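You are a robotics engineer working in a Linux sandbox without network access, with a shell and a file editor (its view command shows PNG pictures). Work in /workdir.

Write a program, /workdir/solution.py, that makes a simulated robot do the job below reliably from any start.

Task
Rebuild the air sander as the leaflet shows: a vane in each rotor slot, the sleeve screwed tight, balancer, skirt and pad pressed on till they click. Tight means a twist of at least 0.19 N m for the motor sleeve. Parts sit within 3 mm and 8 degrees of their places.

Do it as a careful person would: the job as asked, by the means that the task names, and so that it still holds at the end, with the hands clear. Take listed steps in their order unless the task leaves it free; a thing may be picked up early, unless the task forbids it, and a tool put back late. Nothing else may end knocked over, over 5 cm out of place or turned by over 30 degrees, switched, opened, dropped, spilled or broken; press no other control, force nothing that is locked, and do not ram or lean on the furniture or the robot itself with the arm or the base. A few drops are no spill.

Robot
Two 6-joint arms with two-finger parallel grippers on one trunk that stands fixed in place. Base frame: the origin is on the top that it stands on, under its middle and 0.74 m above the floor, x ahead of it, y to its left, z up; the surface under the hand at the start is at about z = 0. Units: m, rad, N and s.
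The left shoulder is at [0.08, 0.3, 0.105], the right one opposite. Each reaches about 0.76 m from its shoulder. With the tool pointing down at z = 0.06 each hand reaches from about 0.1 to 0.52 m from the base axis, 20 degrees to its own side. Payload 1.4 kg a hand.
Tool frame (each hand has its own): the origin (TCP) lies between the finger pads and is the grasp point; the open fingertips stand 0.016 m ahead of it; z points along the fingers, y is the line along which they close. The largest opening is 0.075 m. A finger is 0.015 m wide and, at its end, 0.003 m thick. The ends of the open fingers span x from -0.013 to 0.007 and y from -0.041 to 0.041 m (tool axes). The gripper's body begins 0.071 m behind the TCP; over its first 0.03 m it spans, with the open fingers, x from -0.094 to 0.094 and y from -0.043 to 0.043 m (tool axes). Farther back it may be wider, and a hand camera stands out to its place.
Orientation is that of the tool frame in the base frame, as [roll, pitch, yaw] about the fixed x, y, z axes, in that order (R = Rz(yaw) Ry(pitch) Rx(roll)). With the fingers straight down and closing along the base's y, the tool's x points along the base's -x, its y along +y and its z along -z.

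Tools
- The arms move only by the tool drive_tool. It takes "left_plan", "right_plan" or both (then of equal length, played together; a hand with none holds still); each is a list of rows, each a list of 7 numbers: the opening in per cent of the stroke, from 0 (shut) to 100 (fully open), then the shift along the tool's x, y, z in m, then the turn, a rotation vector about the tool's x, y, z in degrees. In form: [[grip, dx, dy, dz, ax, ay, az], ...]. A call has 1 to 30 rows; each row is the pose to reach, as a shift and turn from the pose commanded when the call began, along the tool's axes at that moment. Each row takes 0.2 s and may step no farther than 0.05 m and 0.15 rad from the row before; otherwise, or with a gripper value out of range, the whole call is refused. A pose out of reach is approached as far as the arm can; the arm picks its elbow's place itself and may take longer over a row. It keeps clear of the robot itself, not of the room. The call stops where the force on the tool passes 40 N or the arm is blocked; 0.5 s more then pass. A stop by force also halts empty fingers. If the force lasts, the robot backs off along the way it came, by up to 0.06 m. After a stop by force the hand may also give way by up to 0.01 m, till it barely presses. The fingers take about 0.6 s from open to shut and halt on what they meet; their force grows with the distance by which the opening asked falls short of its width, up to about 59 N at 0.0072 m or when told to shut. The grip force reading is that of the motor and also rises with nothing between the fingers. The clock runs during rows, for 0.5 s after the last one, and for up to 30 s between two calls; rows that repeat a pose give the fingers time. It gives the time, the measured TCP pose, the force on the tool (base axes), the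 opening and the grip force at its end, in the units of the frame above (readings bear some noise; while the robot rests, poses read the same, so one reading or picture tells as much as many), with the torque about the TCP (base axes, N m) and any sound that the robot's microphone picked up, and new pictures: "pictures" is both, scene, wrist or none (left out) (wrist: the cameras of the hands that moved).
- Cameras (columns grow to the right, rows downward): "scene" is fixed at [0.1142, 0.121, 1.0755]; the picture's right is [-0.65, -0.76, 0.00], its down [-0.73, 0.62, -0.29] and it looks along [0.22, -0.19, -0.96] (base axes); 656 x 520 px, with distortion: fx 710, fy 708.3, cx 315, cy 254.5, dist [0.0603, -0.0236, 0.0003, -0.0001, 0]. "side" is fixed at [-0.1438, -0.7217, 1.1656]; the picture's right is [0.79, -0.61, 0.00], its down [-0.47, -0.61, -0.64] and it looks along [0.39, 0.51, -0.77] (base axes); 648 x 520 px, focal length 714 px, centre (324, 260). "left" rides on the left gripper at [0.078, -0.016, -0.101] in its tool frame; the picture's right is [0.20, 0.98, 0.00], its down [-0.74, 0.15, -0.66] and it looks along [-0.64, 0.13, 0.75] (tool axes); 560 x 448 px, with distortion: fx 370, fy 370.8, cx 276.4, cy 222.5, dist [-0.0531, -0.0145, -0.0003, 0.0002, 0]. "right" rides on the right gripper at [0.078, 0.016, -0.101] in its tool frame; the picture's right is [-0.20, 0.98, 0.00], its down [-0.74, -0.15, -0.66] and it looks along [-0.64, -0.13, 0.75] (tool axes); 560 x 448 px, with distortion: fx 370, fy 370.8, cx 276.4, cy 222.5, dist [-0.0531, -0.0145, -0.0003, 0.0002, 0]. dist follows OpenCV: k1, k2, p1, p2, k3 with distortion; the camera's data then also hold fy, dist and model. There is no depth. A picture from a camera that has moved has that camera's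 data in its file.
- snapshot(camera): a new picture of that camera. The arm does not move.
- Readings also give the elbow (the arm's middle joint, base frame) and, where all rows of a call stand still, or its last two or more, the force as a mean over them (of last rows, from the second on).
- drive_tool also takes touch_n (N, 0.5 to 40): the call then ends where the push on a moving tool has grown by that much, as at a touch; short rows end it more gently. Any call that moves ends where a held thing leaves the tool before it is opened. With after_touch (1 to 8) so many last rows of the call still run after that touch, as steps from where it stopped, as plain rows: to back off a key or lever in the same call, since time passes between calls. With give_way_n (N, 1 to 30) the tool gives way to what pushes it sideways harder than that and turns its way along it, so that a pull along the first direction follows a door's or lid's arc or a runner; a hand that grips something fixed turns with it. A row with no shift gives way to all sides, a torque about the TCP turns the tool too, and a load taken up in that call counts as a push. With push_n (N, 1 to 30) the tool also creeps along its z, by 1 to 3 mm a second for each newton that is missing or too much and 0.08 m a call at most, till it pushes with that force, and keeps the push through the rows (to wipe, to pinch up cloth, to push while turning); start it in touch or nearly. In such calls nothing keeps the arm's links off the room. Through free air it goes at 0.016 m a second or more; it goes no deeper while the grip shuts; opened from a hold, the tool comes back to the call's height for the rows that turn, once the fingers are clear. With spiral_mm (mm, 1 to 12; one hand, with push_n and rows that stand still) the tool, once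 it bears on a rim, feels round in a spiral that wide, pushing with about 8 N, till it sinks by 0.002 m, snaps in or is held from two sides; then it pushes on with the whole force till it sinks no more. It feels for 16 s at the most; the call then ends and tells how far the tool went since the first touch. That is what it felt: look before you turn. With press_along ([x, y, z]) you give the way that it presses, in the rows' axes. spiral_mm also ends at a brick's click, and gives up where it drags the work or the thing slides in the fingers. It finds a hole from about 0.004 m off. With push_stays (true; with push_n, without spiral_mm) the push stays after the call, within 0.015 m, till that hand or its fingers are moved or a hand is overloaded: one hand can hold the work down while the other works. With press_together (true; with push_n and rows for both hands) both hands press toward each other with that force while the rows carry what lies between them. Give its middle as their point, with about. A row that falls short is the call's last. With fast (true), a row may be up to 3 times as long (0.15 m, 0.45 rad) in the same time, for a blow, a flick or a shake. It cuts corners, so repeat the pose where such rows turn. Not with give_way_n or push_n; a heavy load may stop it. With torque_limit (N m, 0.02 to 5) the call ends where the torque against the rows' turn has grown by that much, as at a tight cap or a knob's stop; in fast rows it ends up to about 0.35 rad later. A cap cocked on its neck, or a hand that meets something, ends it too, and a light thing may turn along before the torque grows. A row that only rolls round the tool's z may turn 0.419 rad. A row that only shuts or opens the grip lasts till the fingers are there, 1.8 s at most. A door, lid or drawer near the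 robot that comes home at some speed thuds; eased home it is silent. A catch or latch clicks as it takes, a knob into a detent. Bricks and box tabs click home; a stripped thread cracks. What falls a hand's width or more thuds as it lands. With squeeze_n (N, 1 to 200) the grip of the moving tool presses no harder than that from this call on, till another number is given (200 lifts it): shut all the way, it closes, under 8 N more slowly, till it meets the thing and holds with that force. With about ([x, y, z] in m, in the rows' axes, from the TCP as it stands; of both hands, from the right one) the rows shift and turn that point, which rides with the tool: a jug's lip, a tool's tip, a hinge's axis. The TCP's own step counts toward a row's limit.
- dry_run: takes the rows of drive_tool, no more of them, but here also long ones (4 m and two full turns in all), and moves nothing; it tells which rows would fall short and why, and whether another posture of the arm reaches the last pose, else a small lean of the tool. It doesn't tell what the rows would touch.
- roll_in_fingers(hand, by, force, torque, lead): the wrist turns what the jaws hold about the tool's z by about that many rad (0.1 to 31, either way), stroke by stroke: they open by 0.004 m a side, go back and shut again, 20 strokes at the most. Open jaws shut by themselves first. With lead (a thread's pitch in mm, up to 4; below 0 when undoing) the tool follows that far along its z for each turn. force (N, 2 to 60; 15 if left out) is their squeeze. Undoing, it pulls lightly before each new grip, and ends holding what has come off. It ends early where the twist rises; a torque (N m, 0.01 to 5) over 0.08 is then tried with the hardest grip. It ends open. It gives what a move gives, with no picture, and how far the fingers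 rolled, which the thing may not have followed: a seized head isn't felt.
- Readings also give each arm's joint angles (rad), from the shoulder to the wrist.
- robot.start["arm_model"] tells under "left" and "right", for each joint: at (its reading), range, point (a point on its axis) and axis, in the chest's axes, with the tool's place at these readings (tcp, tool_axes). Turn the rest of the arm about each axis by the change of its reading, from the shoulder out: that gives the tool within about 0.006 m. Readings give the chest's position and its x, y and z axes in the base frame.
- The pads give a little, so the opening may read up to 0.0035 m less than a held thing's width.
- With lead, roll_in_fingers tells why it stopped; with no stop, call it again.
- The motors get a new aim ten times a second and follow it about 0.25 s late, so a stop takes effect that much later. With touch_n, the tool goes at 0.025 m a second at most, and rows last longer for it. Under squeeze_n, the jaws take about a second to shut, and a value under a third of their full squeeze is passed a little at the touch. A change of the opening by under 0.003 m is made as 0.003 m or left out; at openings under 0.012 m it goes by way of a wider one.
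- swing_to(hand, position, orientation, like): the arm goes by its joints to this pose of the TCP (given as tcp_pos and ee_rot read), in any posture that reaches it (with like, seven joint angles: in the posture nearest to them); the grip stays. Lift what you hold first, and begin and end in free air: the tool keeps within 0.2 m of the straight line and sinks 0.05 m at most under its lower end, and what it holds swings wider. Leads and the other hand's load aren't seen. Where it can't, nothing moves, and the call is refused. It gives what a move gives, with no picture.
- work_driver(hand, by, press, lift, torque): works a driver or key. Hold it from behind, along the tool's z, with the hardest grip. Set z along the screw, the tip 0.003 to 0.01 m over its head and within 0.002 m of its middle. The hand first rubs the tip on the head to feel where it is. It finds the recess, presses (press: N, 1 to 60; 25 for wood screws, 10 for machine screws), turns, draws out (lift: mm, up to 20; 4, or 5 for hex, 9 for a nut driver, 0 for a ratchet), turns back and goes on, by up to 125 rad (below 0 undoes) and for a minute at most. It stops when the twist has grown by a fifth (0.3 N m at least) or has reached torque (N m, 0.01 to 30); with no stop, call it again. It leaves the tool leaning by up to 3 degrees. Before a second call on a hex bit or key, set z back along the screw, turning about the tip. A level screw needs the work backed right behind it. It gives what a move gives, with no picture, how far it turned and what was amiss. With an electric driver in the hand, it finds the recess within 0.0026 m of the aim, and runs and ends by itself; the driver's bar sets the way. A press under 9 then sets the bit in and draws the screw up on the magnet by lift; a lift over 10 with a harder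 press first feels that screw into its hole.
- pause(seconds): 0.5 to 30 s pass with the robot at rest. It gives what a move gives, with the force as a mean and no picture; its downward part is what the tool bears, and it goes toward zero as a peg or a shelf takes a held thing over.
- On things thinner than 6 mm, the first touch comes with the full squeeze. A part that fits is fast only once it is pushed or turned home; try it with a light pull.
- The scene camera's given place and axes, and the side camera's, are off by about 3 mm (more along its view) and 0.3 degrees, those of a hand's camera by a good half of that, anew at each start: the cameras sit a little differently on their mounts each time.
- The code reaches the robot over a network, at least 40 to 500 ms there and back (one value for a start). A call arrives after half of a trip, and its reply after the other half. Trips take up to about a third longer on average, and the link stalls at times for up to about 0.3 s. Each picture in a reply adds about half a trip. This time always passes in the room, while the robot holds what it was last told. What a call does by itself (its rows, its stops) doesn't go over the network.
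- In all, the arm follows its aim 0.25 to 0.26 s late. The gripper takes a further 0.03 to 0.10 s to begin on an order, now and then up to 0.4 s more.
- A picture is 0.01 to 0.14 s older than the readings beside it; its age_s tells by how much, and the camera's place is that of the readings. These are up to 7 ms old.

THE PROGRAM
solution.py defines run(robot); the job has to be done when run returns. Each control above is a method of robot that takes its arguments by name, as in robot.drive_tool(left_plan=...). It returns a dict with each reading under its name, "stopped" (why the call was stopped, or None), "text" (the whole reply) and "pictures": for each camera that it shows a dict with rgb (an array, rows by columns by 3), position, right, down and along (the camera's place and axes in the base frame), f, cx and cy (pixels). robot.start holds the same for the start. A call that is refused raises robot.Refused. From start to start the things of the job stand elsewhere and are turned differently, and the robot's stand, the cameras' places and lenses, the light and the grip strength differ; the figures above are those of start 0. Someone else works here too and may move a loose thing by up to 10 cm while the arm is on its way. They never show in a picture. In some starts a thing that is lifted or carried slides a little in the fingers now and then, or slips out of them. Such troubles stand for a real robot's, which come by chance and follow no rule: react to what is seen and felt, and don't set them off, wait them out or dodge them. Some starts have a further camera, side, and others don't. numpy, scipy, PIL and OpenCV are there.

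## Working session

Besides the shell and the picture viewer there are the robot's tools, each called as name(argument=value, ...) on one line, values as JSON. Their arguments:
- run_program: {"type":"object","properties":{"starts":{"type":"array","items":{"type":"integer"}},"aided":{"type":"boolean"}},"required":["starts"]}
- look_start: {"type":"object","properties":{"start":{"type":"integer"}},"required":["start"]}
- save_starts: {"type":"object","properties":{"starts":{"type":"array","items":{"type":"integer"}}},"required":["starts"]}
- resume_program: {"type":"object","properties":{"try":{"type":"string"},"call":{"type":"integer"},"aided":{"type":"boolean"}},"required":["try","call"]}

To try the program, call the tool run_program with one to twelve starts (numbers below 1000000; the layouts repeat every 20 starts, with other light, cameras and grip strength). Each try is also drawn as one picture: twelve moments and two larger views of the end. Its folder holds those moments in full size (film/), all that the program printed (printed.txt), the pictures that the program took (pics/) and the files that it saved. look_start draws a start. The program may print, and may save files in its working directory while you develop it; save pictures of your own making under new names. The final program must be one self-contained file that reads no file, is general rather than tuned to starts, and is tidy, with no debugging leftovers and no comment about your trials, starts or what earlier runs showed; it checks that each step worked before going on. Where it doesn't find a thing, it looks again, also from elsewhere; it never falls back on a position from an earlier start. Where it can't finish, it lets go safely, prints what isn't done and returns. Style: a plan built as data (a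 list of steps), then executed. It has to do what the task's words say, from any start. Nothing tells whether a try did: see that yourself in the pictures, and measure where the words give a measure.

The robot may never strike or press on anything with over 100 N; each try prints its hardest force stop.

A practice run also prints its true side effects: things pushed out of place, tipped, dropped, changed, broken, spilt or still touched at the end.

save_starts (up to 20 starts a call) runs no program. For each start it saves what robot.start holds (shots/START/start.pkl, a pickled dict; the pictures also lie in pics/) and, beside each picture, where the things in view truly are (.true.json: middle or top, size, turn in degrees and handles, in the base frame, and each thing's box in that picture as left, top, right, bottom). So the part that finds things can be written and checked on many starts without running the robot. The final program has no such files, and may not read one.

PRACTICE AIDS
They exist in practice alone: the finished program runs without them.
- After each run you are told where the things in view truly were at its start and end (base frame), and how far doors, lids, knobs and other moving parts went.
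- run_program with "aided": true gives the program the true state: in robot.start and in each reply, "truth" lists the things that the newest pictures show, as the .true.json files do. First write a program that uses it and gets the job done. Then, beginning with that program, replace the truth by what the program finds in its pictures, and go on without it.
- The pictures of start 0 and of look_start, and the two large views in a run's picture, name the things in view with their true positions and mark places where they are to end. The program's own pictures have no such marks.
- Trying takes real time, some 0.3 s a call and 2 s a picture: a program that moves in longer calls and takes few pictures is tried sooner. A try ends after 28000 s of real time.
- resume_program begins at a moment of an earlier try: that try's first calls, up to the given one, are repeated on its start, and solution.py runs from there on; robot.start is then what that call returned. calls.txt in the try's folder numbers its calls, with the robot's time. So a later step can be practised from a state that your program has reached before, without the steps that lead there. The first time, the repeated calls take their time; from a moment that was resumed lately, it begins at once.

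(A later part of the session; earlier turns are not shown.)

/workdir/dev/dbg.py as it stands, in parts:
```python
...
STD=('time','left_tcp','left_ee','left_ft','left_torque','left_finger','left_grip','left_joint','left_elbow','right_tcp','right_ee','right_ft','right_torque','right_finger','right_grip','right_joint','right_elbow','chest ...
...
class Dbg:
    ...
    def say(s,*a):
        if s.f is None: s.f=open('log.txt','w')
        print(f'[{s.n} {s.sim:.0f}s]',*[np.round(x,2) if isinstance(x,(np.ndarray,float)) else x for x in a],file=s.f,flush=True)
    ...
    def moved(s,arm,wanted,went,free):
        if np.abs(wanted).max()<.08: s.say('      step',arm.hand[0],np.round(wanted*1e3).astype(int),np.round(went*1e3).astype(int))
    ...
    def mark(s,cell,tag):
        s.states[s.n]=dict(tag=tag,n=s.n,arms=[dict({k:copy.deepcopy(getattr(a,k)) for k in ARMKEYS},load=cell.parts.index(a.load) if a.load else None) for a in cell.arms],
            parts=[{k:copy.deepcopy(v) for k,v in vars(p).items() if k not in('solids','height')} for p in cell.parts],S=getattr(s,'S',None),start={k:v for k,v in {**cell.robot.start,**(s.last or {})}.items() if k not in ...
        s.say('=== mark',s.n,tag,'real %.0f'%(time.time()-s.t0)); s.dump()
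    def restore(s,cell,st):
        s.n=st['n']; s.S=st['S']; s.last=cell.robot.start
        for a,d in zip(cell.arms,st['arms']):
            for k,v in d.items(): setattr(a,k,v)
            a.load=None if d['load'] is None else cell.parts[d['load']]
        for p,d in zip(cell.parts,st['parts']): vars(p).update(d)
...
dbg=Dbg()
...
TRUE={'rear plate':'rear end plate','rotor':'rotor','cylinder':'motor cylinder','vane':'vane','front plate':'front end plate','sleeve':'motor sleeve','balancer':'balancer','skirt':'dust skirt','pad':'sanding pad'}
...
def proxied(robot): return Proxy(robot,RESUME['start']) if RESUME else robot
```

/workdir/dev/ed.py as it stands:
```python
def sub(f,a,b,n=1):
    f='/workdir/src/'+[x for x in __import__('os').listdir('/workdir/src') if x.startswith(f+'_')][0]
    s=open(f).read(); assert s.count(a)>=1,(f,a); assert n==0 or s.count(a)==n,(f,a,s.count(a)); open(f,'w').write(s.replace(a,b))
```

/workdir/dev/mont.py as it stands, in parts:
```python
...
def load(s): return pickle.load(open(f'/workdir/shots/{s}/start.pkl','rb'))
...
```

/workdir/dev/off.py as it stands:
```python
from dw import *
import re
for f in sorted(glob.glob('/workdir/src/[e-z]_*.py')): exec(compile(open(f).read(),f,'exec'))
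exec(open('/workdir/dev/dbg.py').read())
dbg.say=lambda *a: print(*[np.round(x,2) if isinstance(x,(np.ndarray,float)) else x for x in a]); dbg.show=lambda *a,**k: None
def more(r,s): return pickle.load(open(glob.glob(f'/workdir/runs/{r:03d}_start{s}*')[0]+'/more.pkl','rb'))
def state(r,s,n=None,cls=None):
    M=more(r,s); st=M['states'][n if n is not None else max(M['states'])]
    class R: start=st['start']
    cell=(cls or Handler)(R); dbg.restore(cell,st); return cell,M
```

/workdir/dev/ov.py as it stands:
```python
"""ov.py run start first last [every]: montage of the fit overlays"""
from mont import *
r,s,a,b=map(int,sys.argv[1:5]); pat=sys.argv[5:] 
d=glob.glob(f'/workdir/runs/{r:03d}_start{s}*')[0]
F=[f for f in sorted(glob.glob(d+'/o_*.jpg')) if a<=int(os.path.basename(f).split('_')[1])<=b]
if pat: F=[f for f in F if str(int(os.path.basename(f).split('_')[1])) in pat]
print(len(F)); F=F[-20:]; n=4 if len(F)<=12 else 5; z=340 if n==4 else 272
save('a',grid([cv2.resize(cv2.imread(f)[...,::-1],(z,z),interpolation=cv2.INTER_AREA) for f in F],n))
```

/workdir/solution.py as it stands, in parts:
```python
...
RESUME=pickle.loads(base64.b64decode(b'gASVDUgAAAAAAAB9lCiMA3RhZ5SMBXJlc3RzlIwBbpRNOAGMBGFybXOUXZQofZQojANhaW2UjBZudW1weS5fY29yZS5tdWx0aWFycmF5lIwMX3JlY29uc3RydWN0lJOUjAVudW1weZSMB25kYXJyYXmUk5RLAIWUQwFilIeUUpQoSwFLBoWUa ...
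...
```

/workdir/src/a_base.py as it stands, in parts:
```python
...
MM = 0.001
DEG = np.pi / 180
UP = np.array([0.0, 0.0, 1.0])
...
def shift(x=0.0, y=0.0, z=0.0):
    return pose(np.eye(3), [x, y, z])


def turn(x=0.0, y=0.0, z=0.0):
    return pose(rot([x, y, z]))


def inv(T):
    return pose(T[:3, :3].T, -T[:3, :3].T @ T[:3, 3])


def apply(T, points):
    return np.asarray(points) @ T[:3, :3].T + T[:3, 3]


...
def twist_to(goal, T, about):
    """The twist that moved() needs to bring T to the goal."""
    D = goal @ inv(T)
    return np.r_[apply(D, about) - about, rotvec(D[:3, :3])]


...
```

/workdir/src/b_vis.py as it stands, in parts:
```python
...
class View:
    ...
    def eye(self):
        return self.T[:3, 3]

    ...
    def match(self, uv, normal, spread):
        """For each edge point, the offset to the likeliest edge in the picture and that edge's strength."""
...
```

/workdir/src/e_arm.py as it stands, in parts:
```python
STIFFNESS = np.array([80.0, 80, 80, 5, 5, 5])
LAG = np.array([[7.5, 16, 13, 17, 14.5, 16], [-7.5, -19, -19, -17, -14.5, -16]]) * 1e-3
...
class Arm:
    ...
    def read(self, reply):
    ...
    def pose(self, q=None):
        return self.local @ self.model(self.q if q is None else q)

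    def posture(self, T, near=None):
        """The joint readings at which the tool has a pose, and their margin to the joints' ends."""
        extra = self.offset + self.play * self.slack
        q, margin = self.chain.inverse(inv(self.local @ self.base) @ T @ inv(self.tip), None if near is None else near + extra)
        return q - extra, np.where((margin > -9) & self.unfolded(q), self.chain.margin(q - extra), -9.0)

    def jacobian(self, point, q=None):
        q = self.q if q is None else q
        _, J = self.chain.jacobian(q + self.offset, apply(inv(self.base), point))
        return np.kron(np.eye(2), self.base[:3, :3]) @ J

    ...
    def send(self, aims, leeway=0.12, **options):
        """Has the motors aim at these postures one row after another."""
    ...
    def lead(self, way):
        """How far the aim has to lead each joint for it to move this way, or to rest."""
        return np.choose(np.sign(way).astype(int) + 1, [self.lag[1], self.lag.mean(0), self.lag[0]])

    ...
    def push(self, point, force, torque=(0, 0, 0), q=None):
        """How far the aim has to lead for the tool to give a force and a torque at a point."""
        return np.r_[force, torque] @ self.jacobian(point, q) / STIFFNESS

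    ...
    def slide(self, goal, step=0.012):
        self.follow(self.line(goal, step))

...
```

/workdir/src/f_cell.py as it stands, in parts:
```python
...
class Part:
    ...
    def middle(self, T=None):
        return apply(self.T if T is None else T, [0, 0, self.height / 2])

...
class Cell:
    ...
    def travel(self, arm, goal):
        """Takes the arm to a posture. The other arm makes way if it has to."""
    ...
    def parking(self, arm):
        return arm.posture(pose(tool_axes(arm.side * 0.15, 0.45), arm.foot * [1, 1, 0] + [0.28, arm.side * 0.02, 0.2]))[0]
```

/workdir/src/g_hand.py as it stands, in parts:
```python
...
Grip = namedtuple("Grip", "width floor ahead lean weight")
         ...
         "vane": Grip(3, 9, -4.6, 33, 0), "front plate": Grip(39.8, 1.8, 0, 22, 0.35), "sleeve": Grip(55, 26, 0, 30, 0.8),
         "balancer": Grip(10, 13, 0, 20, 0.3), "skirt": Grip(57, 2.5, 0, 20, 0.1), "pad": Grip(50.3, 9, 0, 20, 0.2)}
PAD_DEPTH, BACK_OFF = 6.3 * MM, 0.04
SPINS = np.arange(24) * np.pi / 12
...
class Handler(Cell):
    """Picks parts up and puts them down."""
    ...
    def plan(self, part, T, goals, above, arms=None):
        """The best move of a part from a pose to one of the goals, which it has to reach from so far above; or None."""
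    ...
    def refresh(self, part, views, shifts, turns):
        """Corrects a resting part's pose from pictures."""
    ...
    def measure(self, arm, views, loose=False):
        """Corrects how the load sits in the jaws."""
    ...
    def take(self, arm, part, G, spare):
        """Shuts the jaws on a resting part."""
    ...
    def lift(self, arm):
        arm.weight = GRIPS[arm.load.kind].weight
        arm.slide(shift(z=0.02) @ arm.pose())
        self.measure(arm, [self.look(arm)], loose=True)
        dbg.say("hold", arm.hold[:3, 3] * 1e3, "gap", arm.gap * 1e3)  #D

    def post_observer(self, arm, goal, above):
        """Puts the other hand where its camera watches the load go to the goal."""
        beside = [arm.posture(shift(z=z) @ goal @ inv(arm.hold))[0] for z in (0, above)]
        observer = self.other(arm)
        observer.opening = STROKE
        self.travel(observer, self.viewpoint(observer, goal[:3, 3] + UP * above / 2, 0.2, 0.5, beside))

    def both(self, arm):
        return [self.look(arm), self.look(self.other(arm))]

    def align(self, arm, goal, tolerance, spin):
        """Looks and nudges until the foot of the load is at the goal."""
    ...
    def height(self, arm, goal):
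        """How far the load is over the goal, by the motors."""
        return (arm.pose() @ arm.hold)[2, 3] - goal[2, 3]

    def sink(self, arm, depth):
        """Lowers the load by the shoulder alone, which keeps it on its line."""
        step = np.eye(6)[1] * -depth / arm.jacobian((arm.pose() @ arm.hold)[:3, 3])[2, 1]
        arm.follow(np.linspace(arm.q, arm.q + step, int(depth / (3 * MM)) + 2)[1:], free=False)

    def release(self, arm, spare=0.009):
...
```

resume_program(try="014_start0", call=312, aided=true)

```text
start 0: the program crashed; ended at 610 s after 137 calls; force stops 0; side effects: none; picture: runs/016_start0/film.png
truly, at the start (base frame, m): rear end plate middle [0.256, -0.159, 0.021], turned -102.0 degrees; rotor middle [0.5, -0.097, 0.04], turned 109.0 degrees; motor cylinder middle [0.331, 0.326, 0.023], turned -84.0 degrees; vane middle [0.465, 0.28, 0.022], turned -90.0 degrees; vane middle [0.465, 0.242, 0.022], turned -90.0 degrees; vane middle [0.465, 0.204, 0.022], turned -90.0 degrees; vane middle [0.465, 0.166, 0.022], turned -90.0 degrees; vane middle [0.465, 0.128, 0.022], turned -90.0 degrees; front end plate middle [0.235, -0.007, 0.018], turned -140.0 degrees; motor sleeve middle [0.481, 0.01, 0.039], turned -32.0 degrees; balancer middle [0.368, -0.244, 0.022], turned 132.0 degrees; dust skirt middle [0.376, -0.388, 0.019], turned 117.0 degrees; sanding pad middle [0.484, -0.369, 0.023], turned 1.0 degrees; clamped sander body middle [0.36, -0.027, 0.046], turned -90.0 degrees; sander work board middle [0.365, -0.02, 0.012], turned -90.0 degrees; leaflet middle [0.646, 0.005, 0.133], turned -91.0 degrees
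truly, at the end (base frame, m): rotor middle [0.355, -0.016, 0.109], turned 115.0 degrees; vane middle [0.465, 0.28, 0.022], turned -90.0 degrees; vane middle [0.465, 0.242, 0.022], turned -90.0 degrees; vane middle [0.465, 0.204, 0.022], turned -90.0 degrees; vane middle [0.465, 0.166, 0.022], turned -90.0 degrees; vane middle [0.465, 0.128, 0.022], turned -90.0 degrees; front end plate middle [0.355, -0.016, 0.117], turned -169.0 degrees; motor sleeve middle [0.355, -0.016, 0.098], turned -50.0 degrees; balancer middle [0.368, -0.244, 0.022], turned 132.0 degrees; dust skirt middle [0.376, -0.389, 0.018], turned 117.0 degrees; sanding pad middle [0.484, -0.369, 0.023], turned 1.0 degrees; clamped sander body middle [0.351, -0.027, 0.046], turned -110.0 degrees; sander work board middle [0.365, -0.02, 0.012], turned -90.0 degrees; leaflet middle [0.646, 0.005, 0.133], turned -91.0 degrees
real 796.3124210834503
Traceback (most recent call last):
  File "solution.py", line 1197, in run
    try: go(cell)
         ~~^^^^^^
  File "solution.py", line 1227, in go
    arm.set_opening(STROKE); cell.refresh(part,[cell.look(arm)],[.3*MM,.3*MM,1*MM],[.005,.005,.05]); dbg.say(dbg.truth.get('motor sleeve'))
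                             ~~~~~~~~~~~~^^^^^^^^^^^^^^^^^^^^^^^^^^^^^^^^^^^^^^^^^^^^^^^^^^^^^^^^^^
  File "solution.py", line 1031, in refresh
    raise Lost(f"the {part.kind} is not to be seen where it was")
<run_path>.Lost: the sleeve is not to be seen where it was
```

```bash
cd /workdir && grep -v "look \|step \|^left\|^chest\|^right_e\|^right_j" runs/016_start0/log.txt | sed "s/'name'.*'size'//" | cut -c1-190
```

```text
[319 337s] grip 54.0 7.9
[320 341s]   lag [ -1.66  20.19 -33.36  -2.25   3.74  22.06] [0.02, 0.03, 0.14] 54.0 7.6
[321 345s]   lag [ -1.62  16.63 -27.93  25.99  -1.53  18.59] [0.06, -0.02, 0.12] 54.0 7.9
[323 346s]     fit sleeve q=0.67 n=196 at [ 0.21 -0.3  75.06] up [ 0.04 -0.15] yaw -29.5 d [ 0.02 -0.5  -0.94  5.47 -0.48 -0.45]
[323 346s] [{: [0.055, 0.055, 0.055], 'yaw': 147.0, 'tilt': 0, 'foot_top_z': [0.075, 0.13]}]
[323 346s] === mark 323 stroke real 52
[327 355s] grip 53.6 15.8
[328 359s]   lag [ -3.03 -20.73   1.86  -5.61   2.44  19.73] [-0.03, 0.13, 0.1] 53.6 7.0
[329 363s]   lag [ -2.25  16.22 -27.54  26.01   5.36  20.56] [0.0, 0.02, 0.1] 53.6 6.8
[331 364s]     fit sleeve q=0.66 n=196 at [ 0.22 -0.35 74.33] up [ 0.08 -0.23] yaw -29.5 d [ 0.02 -0.09 -0.73  1.45  0.55  0.05]
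[331 364s] [{: [0.055, 0.055, 0.055], 'yaw': -35.0, 'tilt': 0, 'foot_top_z': [0.075, 0.13]}]
[331 364s] === mark 331 stroke real 104
[335 373s] grip 54.0 7.2
[336 377s]   lag [ -2.67  17.84 -29.49 -11.1    6.85  20.04] [0.09, 0.02, 0.11] 54.0 7.2
[337 381s]   lag [ -4.    16.3  -27.    26.83   6.23  18.52] [0.12, 0.0, 0.13] 54.0 7.7
[339 382s]     fit sleeve q=0.64 n=196 at [ 0.24 -0.39 73.68] up [ 0.02 -0.23] yaw -29.5 d [-0.   -0.04 -0.66 -0.01 -0.88 -0.35]
[339 382s] [{: [0.055, 0.055, 0.055], 'yaw': 142.0, 'tilt': 0, 'foot_top_z': [0.074, 0.129]}]
[339 382s] === mark 339 stroke real 146
[342 391s] grip 54.4 16.0
[343 394s]   lag [ -2.19 -21.65   4.12  -5.7    7.73  21.24] [-0.02, 0.19, 0.12] 54.4 6.3
[344 398s]   lag [ -4.52  14.88 -24.89  25.51   2.57  15.12] [0.0, 0.01, 0.09] 54.4 6.9
[346 399s]     fit sleeve q=0.67 n=196 at [ 0.22 -0.34 73.13] up [ 0.06 -0.18] yaw -29.5 d [-0.    0.07 -0.55 -0.85  0.55  0.27]
[346 399s] [{: [0.055, 0.055, 0.055], 'yaw': -40.0, 'tilt': 0, 'foot_top_z': [0.073, 0.128]}]
[346 399s] === mark 346 stroke real 199
[349 408s] grip 54.7 4.4
[350 412s]   lag [-3.74 21.26 -0.85 -0.32  5.08 20.99] [-0.04, 0.17, 0.1] 54.7 4.4
[351 416s]   lag [ -3.95  16.73 -28.53  27.37   3.83  15.93] [0.12, -0.12, 0.13] 54.4 22.1
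[353 417s]     fit sleeve q=0.65 n=196 at [ 0.16 -0.27 72.42] up [ 0.02 -0.14] yaw -29.5 d [-0.07  0.08 -0.71 -0.66 -0.58 -0.06]
[353 417s] [{: [0.055, 0.055, 0.055], 'yaw': 139.0, 'tilt': 0, 'foot_top_z': [0.073, 0.128]}]
[353 417s] === mark 353 stroke real 250
[356 426s] grip 54.7 4.4
[357 430s]   lag [ -2.44  16.36 -26.2  -14.07   6.69  20.54] [0.01, 0.07, 0.15] 54.7 4.8
[358 433s]   lag [ -4.31  18.93 -30.89  29.1    6.1   21.02] [0.05, -0.04, 0.11] 54.7 3.7
[360 434s]     fit sleeve q=0.66 n=196 at [ 0.18 -0.27 71.81] up [ 0.02 -0.11] yaw -29.5 d [ 0.01  0.02 -0.61 -0.55 -0.08  0.04]
[360 434s] [{: [0.055, 0.055, 0.055], 'yaw': -42.0, 'tilt': 0, 'foot_top_z': [0.072, 0.127]}]
[360 434s] === mark 360 stroke real 300
[363 443s] grip 54.7 12.1
[364 447s]   lag [ -3.31  17.9    6.13 -10.76   7.24  26.48] [-0.06, 0.13, 0.13] 54.7 6.7
[365 451s]   lag [ -1.63  18.96 -31.57  30.79  10.63  23.79] [-0.05, 0.01, 0.11] 54.7 6.1
[367 452s]     fit sleeve q=0.66 n=196 at [ 0.14 -0.36 71.08] up [ 0.05 -0.08] yaw -29.5 d [-0.02 -0.08 -0.73 -0.51  0.58  0.17]
[367 452s] [{: [0.055, 0.055, 0.055], 'yaw': 136.0, 'tilt': 0, 'foot_top_z': [0.072, 0.126]}]
[367 452s] === mark 367 stroke real 346
[370 460s] grip 54.7 10.7
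[371 464s]   lag [ -2.76  17.3  -28.87  -8.97   6.96  22.02] [-0.01, 0.1, 0.15] 54.7 6.4
[372 468s]   lag [ -2.57  16.62 -24.45  26.61  -0.1   27.87] [0.14, -0.05, 0.19] 54.7 5.8
[374 469s]     fit sleeve q=0.68 n=193 at [ 0.26 -0.33 70.61] up [ 0.01 -0.12] yaw -29.5 d [ 0.1   0.02 -0.47  0.61 -0.82 -0.17]
[374 469s] [{: [0.055, 0.055, 0.055], 'yaw': -17.0, 'tilt': 0, 'foot_top_z': [0.071, 0.126]}]
[374 469s] === mark 374 stroke real 390
[377 478s] grip 54.4 11.1
[378 481s]   lag [ -1.81 -31.73  13.95  -7.02  11.06  40.65] [-0.09, 0.14, 0.32] 54.7 6.9
[379 485s]   lag [ -7.79  17.91 -23.76  26.85  19.83  32.42] [0.1, 0.04, 0.29] 54.4 5.2
[381 486s]     fit sleeve q=0.68 n=194 at [ 0.34 -0.44 70.44] up [ 0.   -0.09] yaw -29.5 d [ 0.07 -0.1  -0.17 -0.42 -0.05  0.01]
[381 486s] [{: [0.055, 0.055, 0.055], 'yaw': -30.0, 'tilt': 0, 'foot_top_z': [0.071, 0.126]}]
[381 486s] === mark 381 stroke real 434
[384 495s] grip 54.0 16.0
[385 499s]   lag [ -2.31  12.57 -26.34  -0.89  10.24  35.15] [0.0, 0.07, 0.28] 54.4 4.4
[386 502s]   lag [ -0.94  20.99 -29.13  31.87   0.97  39.49] [0.06, -0.09, 0.3] 54.4 5.7
[388 504s]     fit sleeve q=0.68 n=194 at [ 0.25 -0.46 70.47] up [ 0.01 -0.1 ] yaw -29.5 d [-0.08 -0.02  0.03  0.08  0.17  0.06]
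[388 504s] [{: [0.055, 0.055, 0.055], 'yaw': -30.0, 'tilt': 0, 'foot_top_z': [0.071, 0.126]}]
[388 504s] === mark 388 stroke real 476
[392 513s] grip 54.0 16.0
[393 517s]   lag [ -1.    14.69 -29.04   0.54  11.91  39.08] [0.04, 0.08, 0.27] 54.4 4.5
[394 521s]   lag [ -2.2   17.58 -25.21  27.86   0.79  35.59] [0.05, -0.11, 0.3] 54.4 6.4
[396 522s]     fit sleeve q=0.70 n=194 at [ 0.23 -0.42 70.49] up [ 0.05 -0.1 ] yaw -29.5 d [-0.    0.04  0.02  0.07  0.64  0.1 ]
[396 522s] [{: [0.055, 0.055, 0.055], 'yaw': -30.0, 'tilt': 0, 'foot_top_z': [0.071, 0.126]}]
[396 522s] === mark 396 stroke real 517
[400 532s] grip 54.0 16.1
[401 536s]   lag [ -1.36 -28.26   8.48  -1.01  11.22  36.44] [-0.02, 0.11, 0.26] 54.4 5.0
[402 539s]   lag [ -3.16  12.96 -15.1   19.94   8.24  36.51] [0.1, -0.02, 0.33] 54.4 5.4
[404 540s]     fit sleeve q=0.68 n=193 at [ 0.34 -0.48 70.49] up [ 0.06 -0.11] yaw -29.5 d [ 0.11 -0.07  0.    0.15  0.17  0.03]
[404 540s] [{: [0.055, 0.055, 0.055], 'yaw': -30.0, 'tilt': 0, 'foot_top_z': [0.071, 0.126]}]
[404 540s] === mark 404 stroke real 554
[408 551s] grip 54.0 7.7
[409 555s]   lag [-3.76 17.27  1.92  3.65  8.41 34.68] [0.0, 0.11, 0.22] 54.4 3.2
[410 559s]   lag [ -3.49  19.28 -26.35  31.21   3.67  37.38] [0.02, -0.08, 0.3] 54.4 6.2
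[412 560s]     fit sleeve q=0.68 n=192 at [ 0.28 -0.31 70.57] up [ 0.05 -0.09] yaw -29.5 d [-0.06  0.18  0.08 -0.32 -0.07  0.  ]
[412 560s] [{: [0.055, 0.055, 0.055], 'yaw': -30.0, 'tilt': 0, 'foot_top_z': [0.071, 0.126]}]
[412 560s] === mark 412 stroke real 603
[416 569s] grip 54.0 16.3
[417 573s]   lag [  0.04  13.88 -28.85   7.62  12.39  32.51] [0.04, 0.03, 0.25] 54.4 3.9
[418 577s]   lag [ -2.68  19.98 -25.74  28.32   2.38  33.77] [0.05, -0.14, 0.29] 54.4 6.5
[420 578s]     fit sleeve q=0.70 n=192 at [ 0.31 -0.4  70.5 ] up [ 0.1  -0.08] yaw -29.5 d [ 0.05 -0.09 -0.08 -0.2   0.83  0.15]
[420 578s] [{: [0.055, 0.055, 0.055], 'yaw': -30.0, 'tilt': 0, 'foot_top_z': [0.071, 0.126]}]
[420 578s] === mark 420 stroke real 654
[422 583s] === mark 422 snug real 659
[424 586s]   tight -0.04 -5.14 [ -1.41 -28.32  14.16 -19.62  18.98  48.27] [0.01, 0.26, 0.49]
[425 586s]   tight -0.08 -5.55 [  4.86 -29.28  16.1  -22.2   26.39  87.11] [-0.1, 0.63, 0.87]
[426 588s]   tight -0.12 -11.87 [ -1.99 -27.23  12.22 -20.66  32.9  121.13] [0.03, 0.62, 1.17]
[427 588s]   tight -0.16 -22.61 [ -0.04  15.02  11.08 -20.14  34.86 146.03] [0.19, 0.34, 1.44]
[428 590s]   tight -0.2 -45.9 [ -4.65 -26.14 -25.2  -18.83  36.06 164.05] [0.13, 0.21, 1.63]
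[429 590s]   tight -0.24 -61.4 [ -9.26  14.27 -24.64 -19.28  40.84 186.97] [0.05, 0.28, 1.86]
[430 592s]   tight -0.28 -83.49 [ -8.6  -28.25  -3.75 -21.47  45.06 204.38] [0.02, 0.1, 1.95]
[431 592s]   tight -0.32 -109.6 [-11.06 -27.79  12.2  -19.32  45.25 216.61] [0.01, 0.32, 2.17]
[432 593s]   tight -0.36 -153.63 [-11.73  14.97 -26.06 -18.05  44.86 211.84] [0.19, 0.04, 2.04]
[433 594s]   tight -0.4 -232.78 [-11.59 -27.96 -22.89 -17.91  35.8  173.69] [-0.06, 0.06, 1.7]
[434 595s]   tight -0.44 -238.33 [-12.93  13.9   11.15 -16.49  43.76 205.88] [-0.13, 0.43, 1.99]
[435 596s]   tight -0.48 -305.74 [-11.61 -27.11 -23.04 -16.13  37.13 180.48] [0.03, 0.05, 1.7]
[436 597s]   tight -0.52 -313.1 [-13.5   14.95  10.11 -13.74  45.58 210.14] [-0.2, 0.35, 2.0]
[437 598s]   tight -0.56 -375.15 [-12.22  -6.49 -23.83  30.13  41.61 189.73] [-0.05, 0.04, 1.65]
[438 599s]   tight -0.6 -441.55 [-14.27  14.69 -25.02  34.34  33.72 162.24] [0.05, 0.23, 1.61]
[439 600s]   tight -0.64 -502.9 [-12.47 -27.43 -24.09  29.72  29.01 143.32] [0.1, 0.0, 1.37]
[440 601s]   tight -0.68 -551.36 [-12.93  14.65 -25.9   26.2   27.71 134.62] [0.17, 0.09, 1.33]
[441 602s]   tight -0.72 -630.23 [-10.28  16.   -28.08  -6.15  22.41  98.45] [0.0, 0.18, 0.95]
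[442 603s]   tight -0.76 -679.8 [-10.39  13.38 -22.73  29.72  21.72  88.88] [0.09, -0.27, 0.88]
[443 604s]   tight -0.8 -681.82 [-10.48 -28.45  -4.46  29.11  29.35 126.02] [-0.04, 0.07, 1.24]
[444 605s]   tight -0.84 -689.9 [-10.86  11.38 -22.86  32.01  35.85 156.95] [0.25, 0.03, 1.5]
[445 606s]   tight -0.88 -728.45 [ -9.56 -31.83 -16.93  27.41  36.15 159.71] [0.03, 0.12, 1.58]
[446 607s]   tight -0.92 -742.33 [-11.18 -28.72  13.6   35.73  39.29 184.04] [-0.01, 0.32, 1.8]
[447 608s]   tight -0.96 -789.86 [-11.68  13.1  -23.79  35.99  38.95 176.04] [0.09, -0.1, 1.73]
[449 610s]     fit sleeve q=0.10 n=189 at [ 0.12 -0.3  69.72] up [ 0.12 -0.05] yaw -29.5 d [-0.18  0.12 -0.78 -0.6   0.36  0.29]
[449 610s] === mark 449 exit real 796
```

```bash
cd /workdir/dev && cat > t.py <<'F'
from off import *
cell,M=state(16,0,422); arm=cell.arms[1]; C={n:r for n,_,_,r in M['calls']}
X=[];Y=[]
for l in open('/workdir/runs/016_start0/log.txt'):
    m=re.match(r'\[(\d+) \d+s\]   (tight|lag).*?\[(.*?)\]',l)
    if m:
        r=C[int(m[1])]; arm.read(r); lag=np.array(m[3].split(),float)*1e-3
        T,J=arm.chain.jacobian(arm.q); tau=-J.T@np.r_[r['right_ft_force'],r['right_torque']]
        X.append(lag);Y.append(tau)
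X=np.array(X);Y=np.array(Y)
for j in range(6):
    k,b=np.polyfit(X[:,j],Y[:,j],1); print(j,k,b,-b/k*1e3,np.std(Y[:,j]-k*X[:,j]-b))
F
python3 t.py
```

```text
0 83.48831628936303 -0.06553840638535828 0.7850009354387748 0.24047592096078446
1 9.100326650929878 0.32277884978650345 -35.46893009093489 1.00529175165298
2 125.81638609659983 1.5249152132942347 -12.120163840371548 0.6302204215610014
3 -40.13302473680913 -0.3697915589267015 -9.214146238709407 1.647777757403439
4 6.066610134775564 0.05279941648978094 -8.703281621332383 0.1139503215095153
5 8.787642152243517 0.1439842150436004 -16.384851880528693 0.19100860259012406
```

```bash
cd /workdir/dev && python3 - <<'F'
from ed import *
sub('e','STIFFNESS = np.array([80.0, 80, 80, 5, 5, 5])','STIFFNESS = np.array([80.0, 80, 80, 10, 10, 10])')
sub('g','Grip(10, 13, 0, 20, 0.3), "skirt": Grip(57, 2.5, 0, 20, 0.1), "pad": Grip(50.3, 9, 0, 20, 0.2)','Grip(10, 13, 0, 14, 0.3), "skirt": Grip(57, 2.5, 0, 14, 0.1), "pad": Grip(50.3, 9, 0, 14, 0.2)')
F
cat > x10.py <<'F'
def run(robot):
    cell=Handler(proxied(robot))
    try: go(cell)
    finally: dbg.mark(cell,'exit'); print('real',time.time()-dbg.t0)
def go(cell):
    dbg.restore(cell,RESUME)
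    for a in cell.arms: cell.travel(a,cell.parking(a))
    for kind,base,at,entry,clear in (('balancer',None,[0,0,128],9,9),('skirt','sleeve',[0,0,48.3],6.5,30),('pad','balancer',[2,0,12],8,8)):
        part=cell.part(kind)
        if part.seated: continue
        dbg.mark(cell,kind); seat=shift(*apply(cell.part(base).T if base else np.eye(4),np.array(at)*MM)); above=(clear+10)*MM
        move,spare=cell.plan(part,part.T,[seat@turn(z=a) for a in SPINS],above); arm,G,goal=move
        dbg.say('plan',arm.hand,'lean',np.arccos(-G[2,2])/DEG,arm.posture(part.T@G),arm.posture(goal@G))
        cell.take(arm,part,G,spare); cell.lift(arm)
        cell.post_observer(arm,goal,above)
        cell.travel(arm,arm.posture(shift(z=above)@goal@inv(arm.hold))[0])
        if clear>entry: cell.align(arm,shift(z=above)@goal,1.2*MM,.3)
        hover=shift(z=(entry+3.5)*MM)@goal
        arm.slide(hover@inv(arm.hold),.006)
        cell.align(arm,hover,.4*MM,.3)
        dbg.mark(cell,kind+' hover')
        cell.sink(arm,.012); dbg.say('sunk',twist_to(arm.pose()@arm.hold,goal,goal[:3,3])*1e3,(arm.aim-arm.q)*1e3)
        cell.measure(arm,cell.both(arm)); q0=arm.posture(shift(z=-cell.height(arm,goal))@arm.pose(),arm.q)[0]
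        for f in (4,8,12,16,20,24,28):
            pre=arm.push(goal[:3,3],-UP*f); arm.send([q0+pre+arm.lead(pre)]*2,.6)
            dbg.say('press',f,twist_to(arm.pose()@arm.hold,goal,goal[:3,3])*1e3,(arm.aim-arm.q)*1e3,dbg.last[arm.hand+'_ft_force'],dbg.last[arm.hand+'_torque'],[k for k in dbg.last if not k.startswith(STD)])
            if f in(12,28): cell.measure(arm,cell.both(arm))
        arm.send([q0+arm.lag.mean(0)]*2,.6)
        cell.measure(arm,cell.both(arm))
        cell.release(arm)
        cell.refresh(part,cell.both(arm),[1*MM,1*MM,2*MM],[.02,.02,.05]); part.seated=True
        dbg.say(dbg.truth.get(TRUE[kind]))
F
./mk x10.py 16 0 422
```

```text
(no output)
```

resume_program(try="016_start0", call=422, aided=true)

```text
start 0: the program crashed; ended at 636 s after 52 calls; force stops 0; side effects: none; picture: runs/017_start0/film.png
truly, at the start (base frame, m): rear end plate middle [0.256, -0.159, 0.021], turned -102.0 degrees; rotor middle [0.5, -0.097, 0.04], turned 109.0 degrees; motor cylinder middle [0.331, 0.326, 0.023], turned -84.0 degrees; vane middle [0.465, 0.28, 0.022], turned -90.0 degrees; vane middle [0.465, 0.242, 0.022], turned -90.0 degrees; vane middle [0.465, 0.204, 0.022], turned -90.0 degrees; vane middle [0.465, 0.166, 0.022], turned -90.0 degrees; vane middle [0.465, 0.128, 0.022], turned -90.0 degrees; front end plate middle [0.235, -0.007, 0.018], turned -140.0 degrees; motor sleeve middle [0.481, 0.01, 0.039], turned -32.0 degrees; balancer middle [0.368, -0.244, 0.022], turned 132.0 degrees; dust skirt middle [0.376, -0.388, 0.019], turned 117.0 degrees; sanding pad middle [0.484, -0.369, 0.023], turned 1.0 degrees; clamped sander body middle [0.36, -0.027, 0.046], turned -90.0 degrees; sander work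 board middle [0.365, -0.02, 0.012], turned -90.0 degrees; leaflet middle [0.646, 0.005, 0.133], turned -91.0 degrees
truly, at the end (base frame, m): rotor middle [0.36, -0.015, 0.109], turned 135.0 degrees; vane middle [0.465, 0.28, 0.022], turned -90.0 degrees; vane middle [0.465, 0.242, 0.022], turned -90.0 degrees; vane middle [0.465, 0.204, 0.022], turned -90.0 degrees; vane middle [0.465, 0.166, 0.022], turned -90.0 degrees; vane middle [0.465, 0.128, 0.022], turned -90.0 degrees; front end plate middle [0.36, -0.014, 0.117], turned -150.0 degrees; motor sleeve middle [0.36, -0.015, 0.098], turned -30.0 degrees; balancer middle [0.363, -0.015, 0.137], turned 166.0 degrees; dust skirt middle [0.376, -0.388, 0.018], turned 117.0 degrees; sanding pad middle [0.484, -0.369, 0.023], turned 1.0 degrees; clamped sander body middle [0.36, -0.027, 0.046], turned -90.0 degrees; sander work board middle [0.365, -0.02, 0.012], turned -90.0 degrees; leaflet middle [0.646, 0.005, 0.133], turned -91.0 degrees
real 635.1193754673004
Traceback (most recent call last):
  File "solution.py", line 1197, in run
    try: go(cell)
         ~~^^^^^^
  File "solution.py", line 1208, in go
    cell.take(arm,part,G,spare); cell.lift(arm)
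    ~~~~~~~~~^^^^^^^^^^^^^^^^^^
  File "solution.py", line 1052, in take
    self.refresh(part, [self.look(arm)], (1 if slim else 3) * MM, [0.02, 0.02, 0.04])
    ~~~~~~~~~~~~^^^^^^^^^^^^^^^^^^^^^^^^^^^^^^^^^^^^^^^^^^^^^^^^^^^^^^^^^^^^^^^^^^^^^
  File "solution.py", line 1031, in refresh
    raise Lost(f"the {part.kind} is not to be seen where it was")
<run_path>.Lost: the skirt is not to be seen where it was
```

```bash
cd /workdir && grep -v "look \|step \|^left\|^chest\|^right_e\|^right_j" runs/017_start0/log.txt | sed "s/'name'.*'size'//" | cut -c1-250
```

```text
[424 589s] === mark 424 balancer real 517
[424 589s] plan right lean 22.0 (array([ 0.19, -0.03,  2.19,  0.56,  1.57,  0.  ]), array(0.87)) (array([0.77, 0.32, 1.29, 1.08, 1.57, 0.01]), array(0.45))
[427 593s]     fit balancer q=0.60 n=98 at [   8.1  -226.41   10.47] up [ 0.45 -0.64] yaw 133.0 d [ 0.18  2.48 -1.53 11.29  7.84 18.  ]
[429 595s]     fit balancer q=0.53 n=90 at [   8.23 -225.9    10.95] up [ 0.29 -1.15] yaw 133.0 d [ 0.11  0.42  0.48  8.78 -2.82 -0.49]
[431 598s] shut balancer 8.6 59.1
[433 599s]     fit balancer q=0.57 n=79 at [   6.88 -227.14   33.88] up [-0.23 -1.07] yaw 132.9 d [-1.08 -0.64  0.65 -2.32 -5.83 -2.2 ]
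[433 599s] hold [ 8.53 -2.14 29.11] gap 8.6
[438 607s]     fit balancer q=0.58 n=134 at [ -3.02  -1.53 137.32] up [0.76 0.66] yaw 165.0 d [-0.88 -0.57  0.75 -2.37  4.19 -2.63]
[438 607s] align [  2.98   1.5    3.24  11.52 -13.31  -0.01]
[441 609s]     fit balancer q=0.56 n=132 at [ -2.15  -2.15 138.13] up [0.33 0.76] yaw 165.9 d [-0.23 -0.15  0.26  1.14 -2.39 -2.14]
[441 609s] align [  2.17   2.09   2.41  13.28  -5.9  -15.4 ]
[444 611s]     fit balancer q=0.58 n=133 at [ -1.02  -1.12 139.88] up [0.05 0.57] yaw 165.8 d [-0.01  0.04 -0.06 -1.26  0.87 -2.35]
[444 611s] align [  1.03   1.1    0.63  10.01  -1.01 -14.21]
[447 613s]     fit balancer q=0.58 n=147 at [  0.57   0.39 140.33] up [-0.18  0.25] yaw 165.7 d [ 0.12  0.12 -0.16  0.62  0.92 -1.34]
[447 613s] align [ -0.57  -0.38   0.17   4.35   3.09 -12.5 ]
[450 614s]     fit balancer q=0.58 n=148 at [  0.26   0.46 140.42] up [-0.01  0.16] yaw 165.3 d [ 0.15  0.07 -0.13  0.93  0.49 -1.61]
[450 614s] align [-0.26 -0.46  0.07  2.73  0.23 -5.3 ]
[450 614s] === mark 450 balancer hover real 577
[451 617s] sunk [  1.08   1.03   0.16 -23.97  21.35   6.54] [  0.71  20.49 -13.61   7.71   0.48   2.52]
[453 617s]     fit balancer q=0.62 n=147 at [  0.72   0.96 128.66] up [1.1  1.17] yaw 165.3 d [-0.24 -0.16  0.23  2.57 -2.09 -1.06]
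[454 619s] press 4 [ -2.01   1.92  -0.72 -22.67  25.49   8.62] [  2.94  38.5   26.31  40.11 -11.66  10.98] [4.2, 3.6, 10.9] [-0.13, 0.05, 0.03] ['stopped', 'text', 'truth', 'pictures']
[455 620s] press 8 [ -2.56   2.11  -1.61 -22.09  27.52   9.31] [  3.03  58.55  36.27  58.68 -12.16  11.45] [4.3, 2.8, 14.5] [-0.14, 0.05, 0.01] ['stopped', 'text', 'truth', 'pictures']
[456 621s] press 12 [ -3.12   1.88  -2.66 -25.52  33.68   9.82] [  3.83  73.02  55.12  69.09 -11.82  12.38] [0.9, 0.0, 14.5] [-0.07, -0.03, 0.07] ['stopped', 'text', 'truth', 'pictures']
[458 621s]     fit balancer q=0.62 n=146 at [  0.05   0.55 127.81] up [1.1  1.08] yaw 165.1 d [-0.08 -0.07  0.15  3.82 -3.47 -0.65]
[459 622s]   ! drive_tool None ['heard: snap']
[459 622s] press 16 [ -0.48   0.26  -1.48 -20.58  20.96   2.25] [  3.78  93.29  62.54  85.99 -13.4   12.4 ] [0.2, -0.4, 18.4] [-0.04, -0.08, 0.06] ['stopped', 'text', 'heard', 'truth', 'pictures']
[460 623s] press 20 [ -1.79   0.07  -2.64 -22.8   25.87   4.8 ] [  3.26 112.26  73.62 100.03 -12.98  13.98] [-2.3, -2.5, 20.6] [-0.02, -0.13, 0.08] ['stopped', 'text', 'truth', 'pictures']
[461 624s] press 24 [ -3.06  -0.2   -7.49 -32.05  36.5    6.69] [  2.1  123.59  81.73 115.07 -14.48  15.25] [-1.6, -2.7, 22.2] [0.01, -0.09, 0.04] ['stopped', 'text', 'truth', 'pictures']
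[462 625s] press 28 [ -3.05  -0.45  -8.99 -36.7   41.21   5.48] [  2.89 136.87  99.39 119.17 -18.06  15.56] [-2.1, -3.7, 23.6] [0.0, -0.18, 0.02] ['stopped', 'text', 'truth', 'pictures']
[464 625s]     fit balancer q=0.57 n=73 at [ -5.72   0.17 116.04] up [3.2  2.49] yaw 165.5 d [ 0.25  0.12 -0.34 -3.78  2.86 -0.39]
[467 628s]     fit balancer q=0.64 n=147 at [  0.46   1.41 127.51] up [1.   0.92] yaw 165.0 d [-0.09 -0.06  0.23  2.28 -3.32 -0.44]
[471 631s]     fit balancer q=0.63 n=219 at [ -0.05   0.2  126.88] up [ 0.86 -0.34] yaw 165.5 d [-0.53 -1.43 -0.63 22.15 -2.25  9.18]
[471 631s] [{: [0.026, 0.03, 0.02], 'yaw': 166.0, 'tilt': 0, 'foot_top_z': [0.127, 0.147]}]
[471 631s] === mark 471 skirt real 630
[471 631s] plan right lean 22.0 (array([-0.27,  0.05,  2.16,  0.51,  1.61,  0.05]), array(0.89)) (array([0.77, 0.31, 1.38, 1.  , 1.56, 0.  ]), array(0.53))
[474 636s]     fit skirt q=0.23 n=196 at [  14.94 -370.86   10.43] up [ 0.61 -0.85] yaw 117.0 d [-0.97  2.01  0.18 14.8  10.63  0.2 ]
[474 636s] === mark 474 exit real 635
```

```bash
cd /workdir/dev && python3 ov.py 17 0 452 480; python3 - <<'F'
from off import *
M=more(17,0); print([(n,r['heard']) for n,_,_,r in M['calls'] if 'heard' in r])
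import json
for s in range(20):
    T={}
    for f in glob.glob(f'/workdir/shots/{s}/**/*.true.json',recursive=True):
        t=json.load(open(f)); t=t['things'] if isinstance(t,dict) and 'things' in t else t
        for x in t: T[x['name']]=x
    b=T['sander work board']['centre']
    print(s,[(k[:10],np.round((np.array(x['centre'])-[b[0]-.005,b[1]+.005,0])*1e3).astype(int).tolist(),x.get('tilt')) for k,x in T.items() if k not in('leaflet','sander work board','clamped sander body','vane') and (x.get('tilt') or x['foot_top_z'][0]<.009)])
F
```

```text
11
[(459, 'snap')]
0 [('dust skirt', [16, -373, 19], 21)]
1 []
2 [('dust skirt', [29, -407, 9], 0)]
3 [('balancer', [34, -421, 10], 0)]
4 [('sanding pa', [-23, -381, 17], 23)]
5 []
6 [('dust skirt', [58, -406, 9], 0), ('sanding pa', [-26, -380, 17], 24)]
7 [('sanding pa', [-9, -413, 11], 0)]
8 [('dust skirt', [67, -423, 9], 0)]
9 [('rotor', [-31, 181, 26], 90), ('balancer', [-46, -377, 16], 33), ('dust skirt', [28, -372, 19], 22)]
10 [('balancer', [-42, -379, 10], 0)]
11 [('motor cyli', [173, 307, 20], 34)]
12 [('balancer', [40, -407, 10], 0)]
13 [('sanding pa', [42, -391, 11], 0)]
14 []
15 [('sanding pa', [69, -405, 11], 0)]
16 [('rotor', [-33, 142, 26], 90), ('sanding pa', [31, -408, 11], 0)]
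17 [('motor cyli', [56, 363, 20], 32), ('balancer', [-28, -384, 10], 0), ('dust skirt', [115, -391, 15], 13)]
18 [('rotor', [12, 221, 26], 90), ('motor cyli', [48, 363, 20], 34), ('balancer', [81, -416, 10], 0), ('sanding pa', [10, -375, 19], 32)]
19 [('rotor', [68, 93, 26], 90), ('dust skirt', [7, -387, 16], 14)]
```

View /workdir/v/a.png

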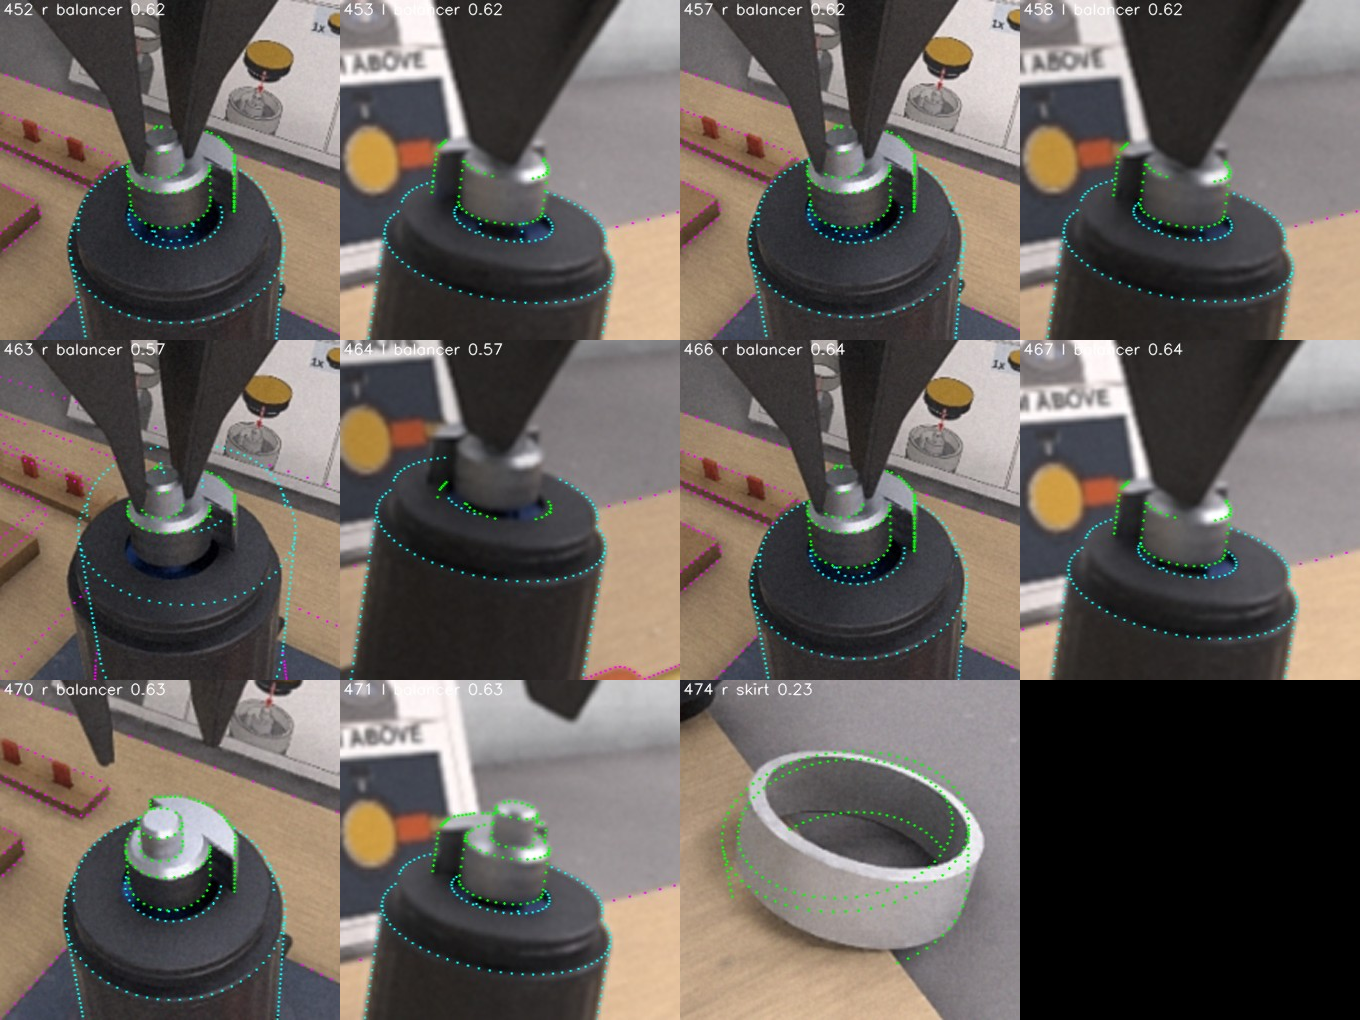

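```bash
cd /workdir/dev && python3 - <<'F'
s=open('x10.py').read()
s=s.replace("    for a in cell.arms: cell.travel(a,cell.parking(a))\n","    p=cell.part('skirt'); p.T=moved(p.T,np.r_[0,0,0,21*DEG,0,0],p.middle())\n")
s=s.replace("            if f in(12,28): cell.measure(arm,cell.both(arm))\n","            if 'heard' in dbg.last: break\n")
s=s.replace("(4,8,12,16,20,24,28)","(4,8,12,16,20,24,28,32)").replace("[2,0,12]","[2,0,12]")
open('x10.py','w').write(s)
F
./mk x10.py 17 0 471
```

```text
(no output)
```

resume_program(try="017_start0", call=471, aided=true)

```text
start 0: the program ran to its end; ended at 723 s after 94 calls; force stops 0; side effects: none; picture: runs/018_start0/film.png
truly, at the start (base frame, m): rear end plate middle [0.256, -0.159, 0.021], turned -102.0 degrees; rotor middle [0.5, -0.097, 0.04], turned 109.0 degrees; motor cylinder middle [0.331, 0.326, 0.023], turned -84.0 degrees; vane middle [0.465, 0.28, 0.022], turned -90.0 degrees; vane middle [0.465, 0.242, 0.022], turned -90.0 degrees; vane middle [0.465, 0.204, 0.022], turned -90.0 degrees; vane middle [0.465, 0.166, 0.022], turned -90.0 degrees; vane middle [0.465, 0.128, 0.022], turned -90.0 degrees; front end plate middle [0.235, -0.007, 0.018], turned -140.0 degrees; motor sleeve middle [0.481, 0.01, 0.039], turned -32.0 degrees; balancer middle [0.368, -0.244, 0.022], turned 132.0 degrees; dust skirt middle [0.376, -0.388, 0.019], turned 117.0 degrees; sanding pad middle [0.484, -0.369, 0.023], turned 1.0 degrees; clamped sander body middle [0.36, -0.027, 0.046], turned -90.0 degrees; sander work board middle [0.365, -0.02, 0.012], turned -90.0 degrees; leaflet middle [0.646, 0.005, 0.133], turned -91.0 degrees
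truly, at the end (base frame, m): vane middle [0.465, 0.28, 0.022], turned -90.0 degrees; vane middle [0.465, 0.242, 0.022], turned -90.0 degrees; vane middle [0.465, 0.204, 0.022], turned -90.0 degrees; vane middle [0.465, 0.166, 0.022], turned -90.0 degrees; vane middle [0.465, 0.128, 0.022], turned -90.0 degrees; front end plate middle [0.36, -0.015, 0.117], turned -150.0 degrees; motor sleeve middle [0.36, -0.015, 0.098], turned -30.0 degrees; balancer middle [0.363, -0.016, 0.137], turned 166.0 degrees; dust skirt middle [0.36, -0.015, 0.128], turned -165.0 degrees; sanding pad middle [0.358, -0.014, 0.15], turned 60.0 degrees; clamped sander body middle [0.36, -0.027, 0.046], turned -90.0 degrees; sander work board middle [0.365, -0.02, 0.012], turned -90.0 degrees; leaflet middle [0.646, 0.005, 0.133], turned -91.0 degrees
real 289.1158256530762
```

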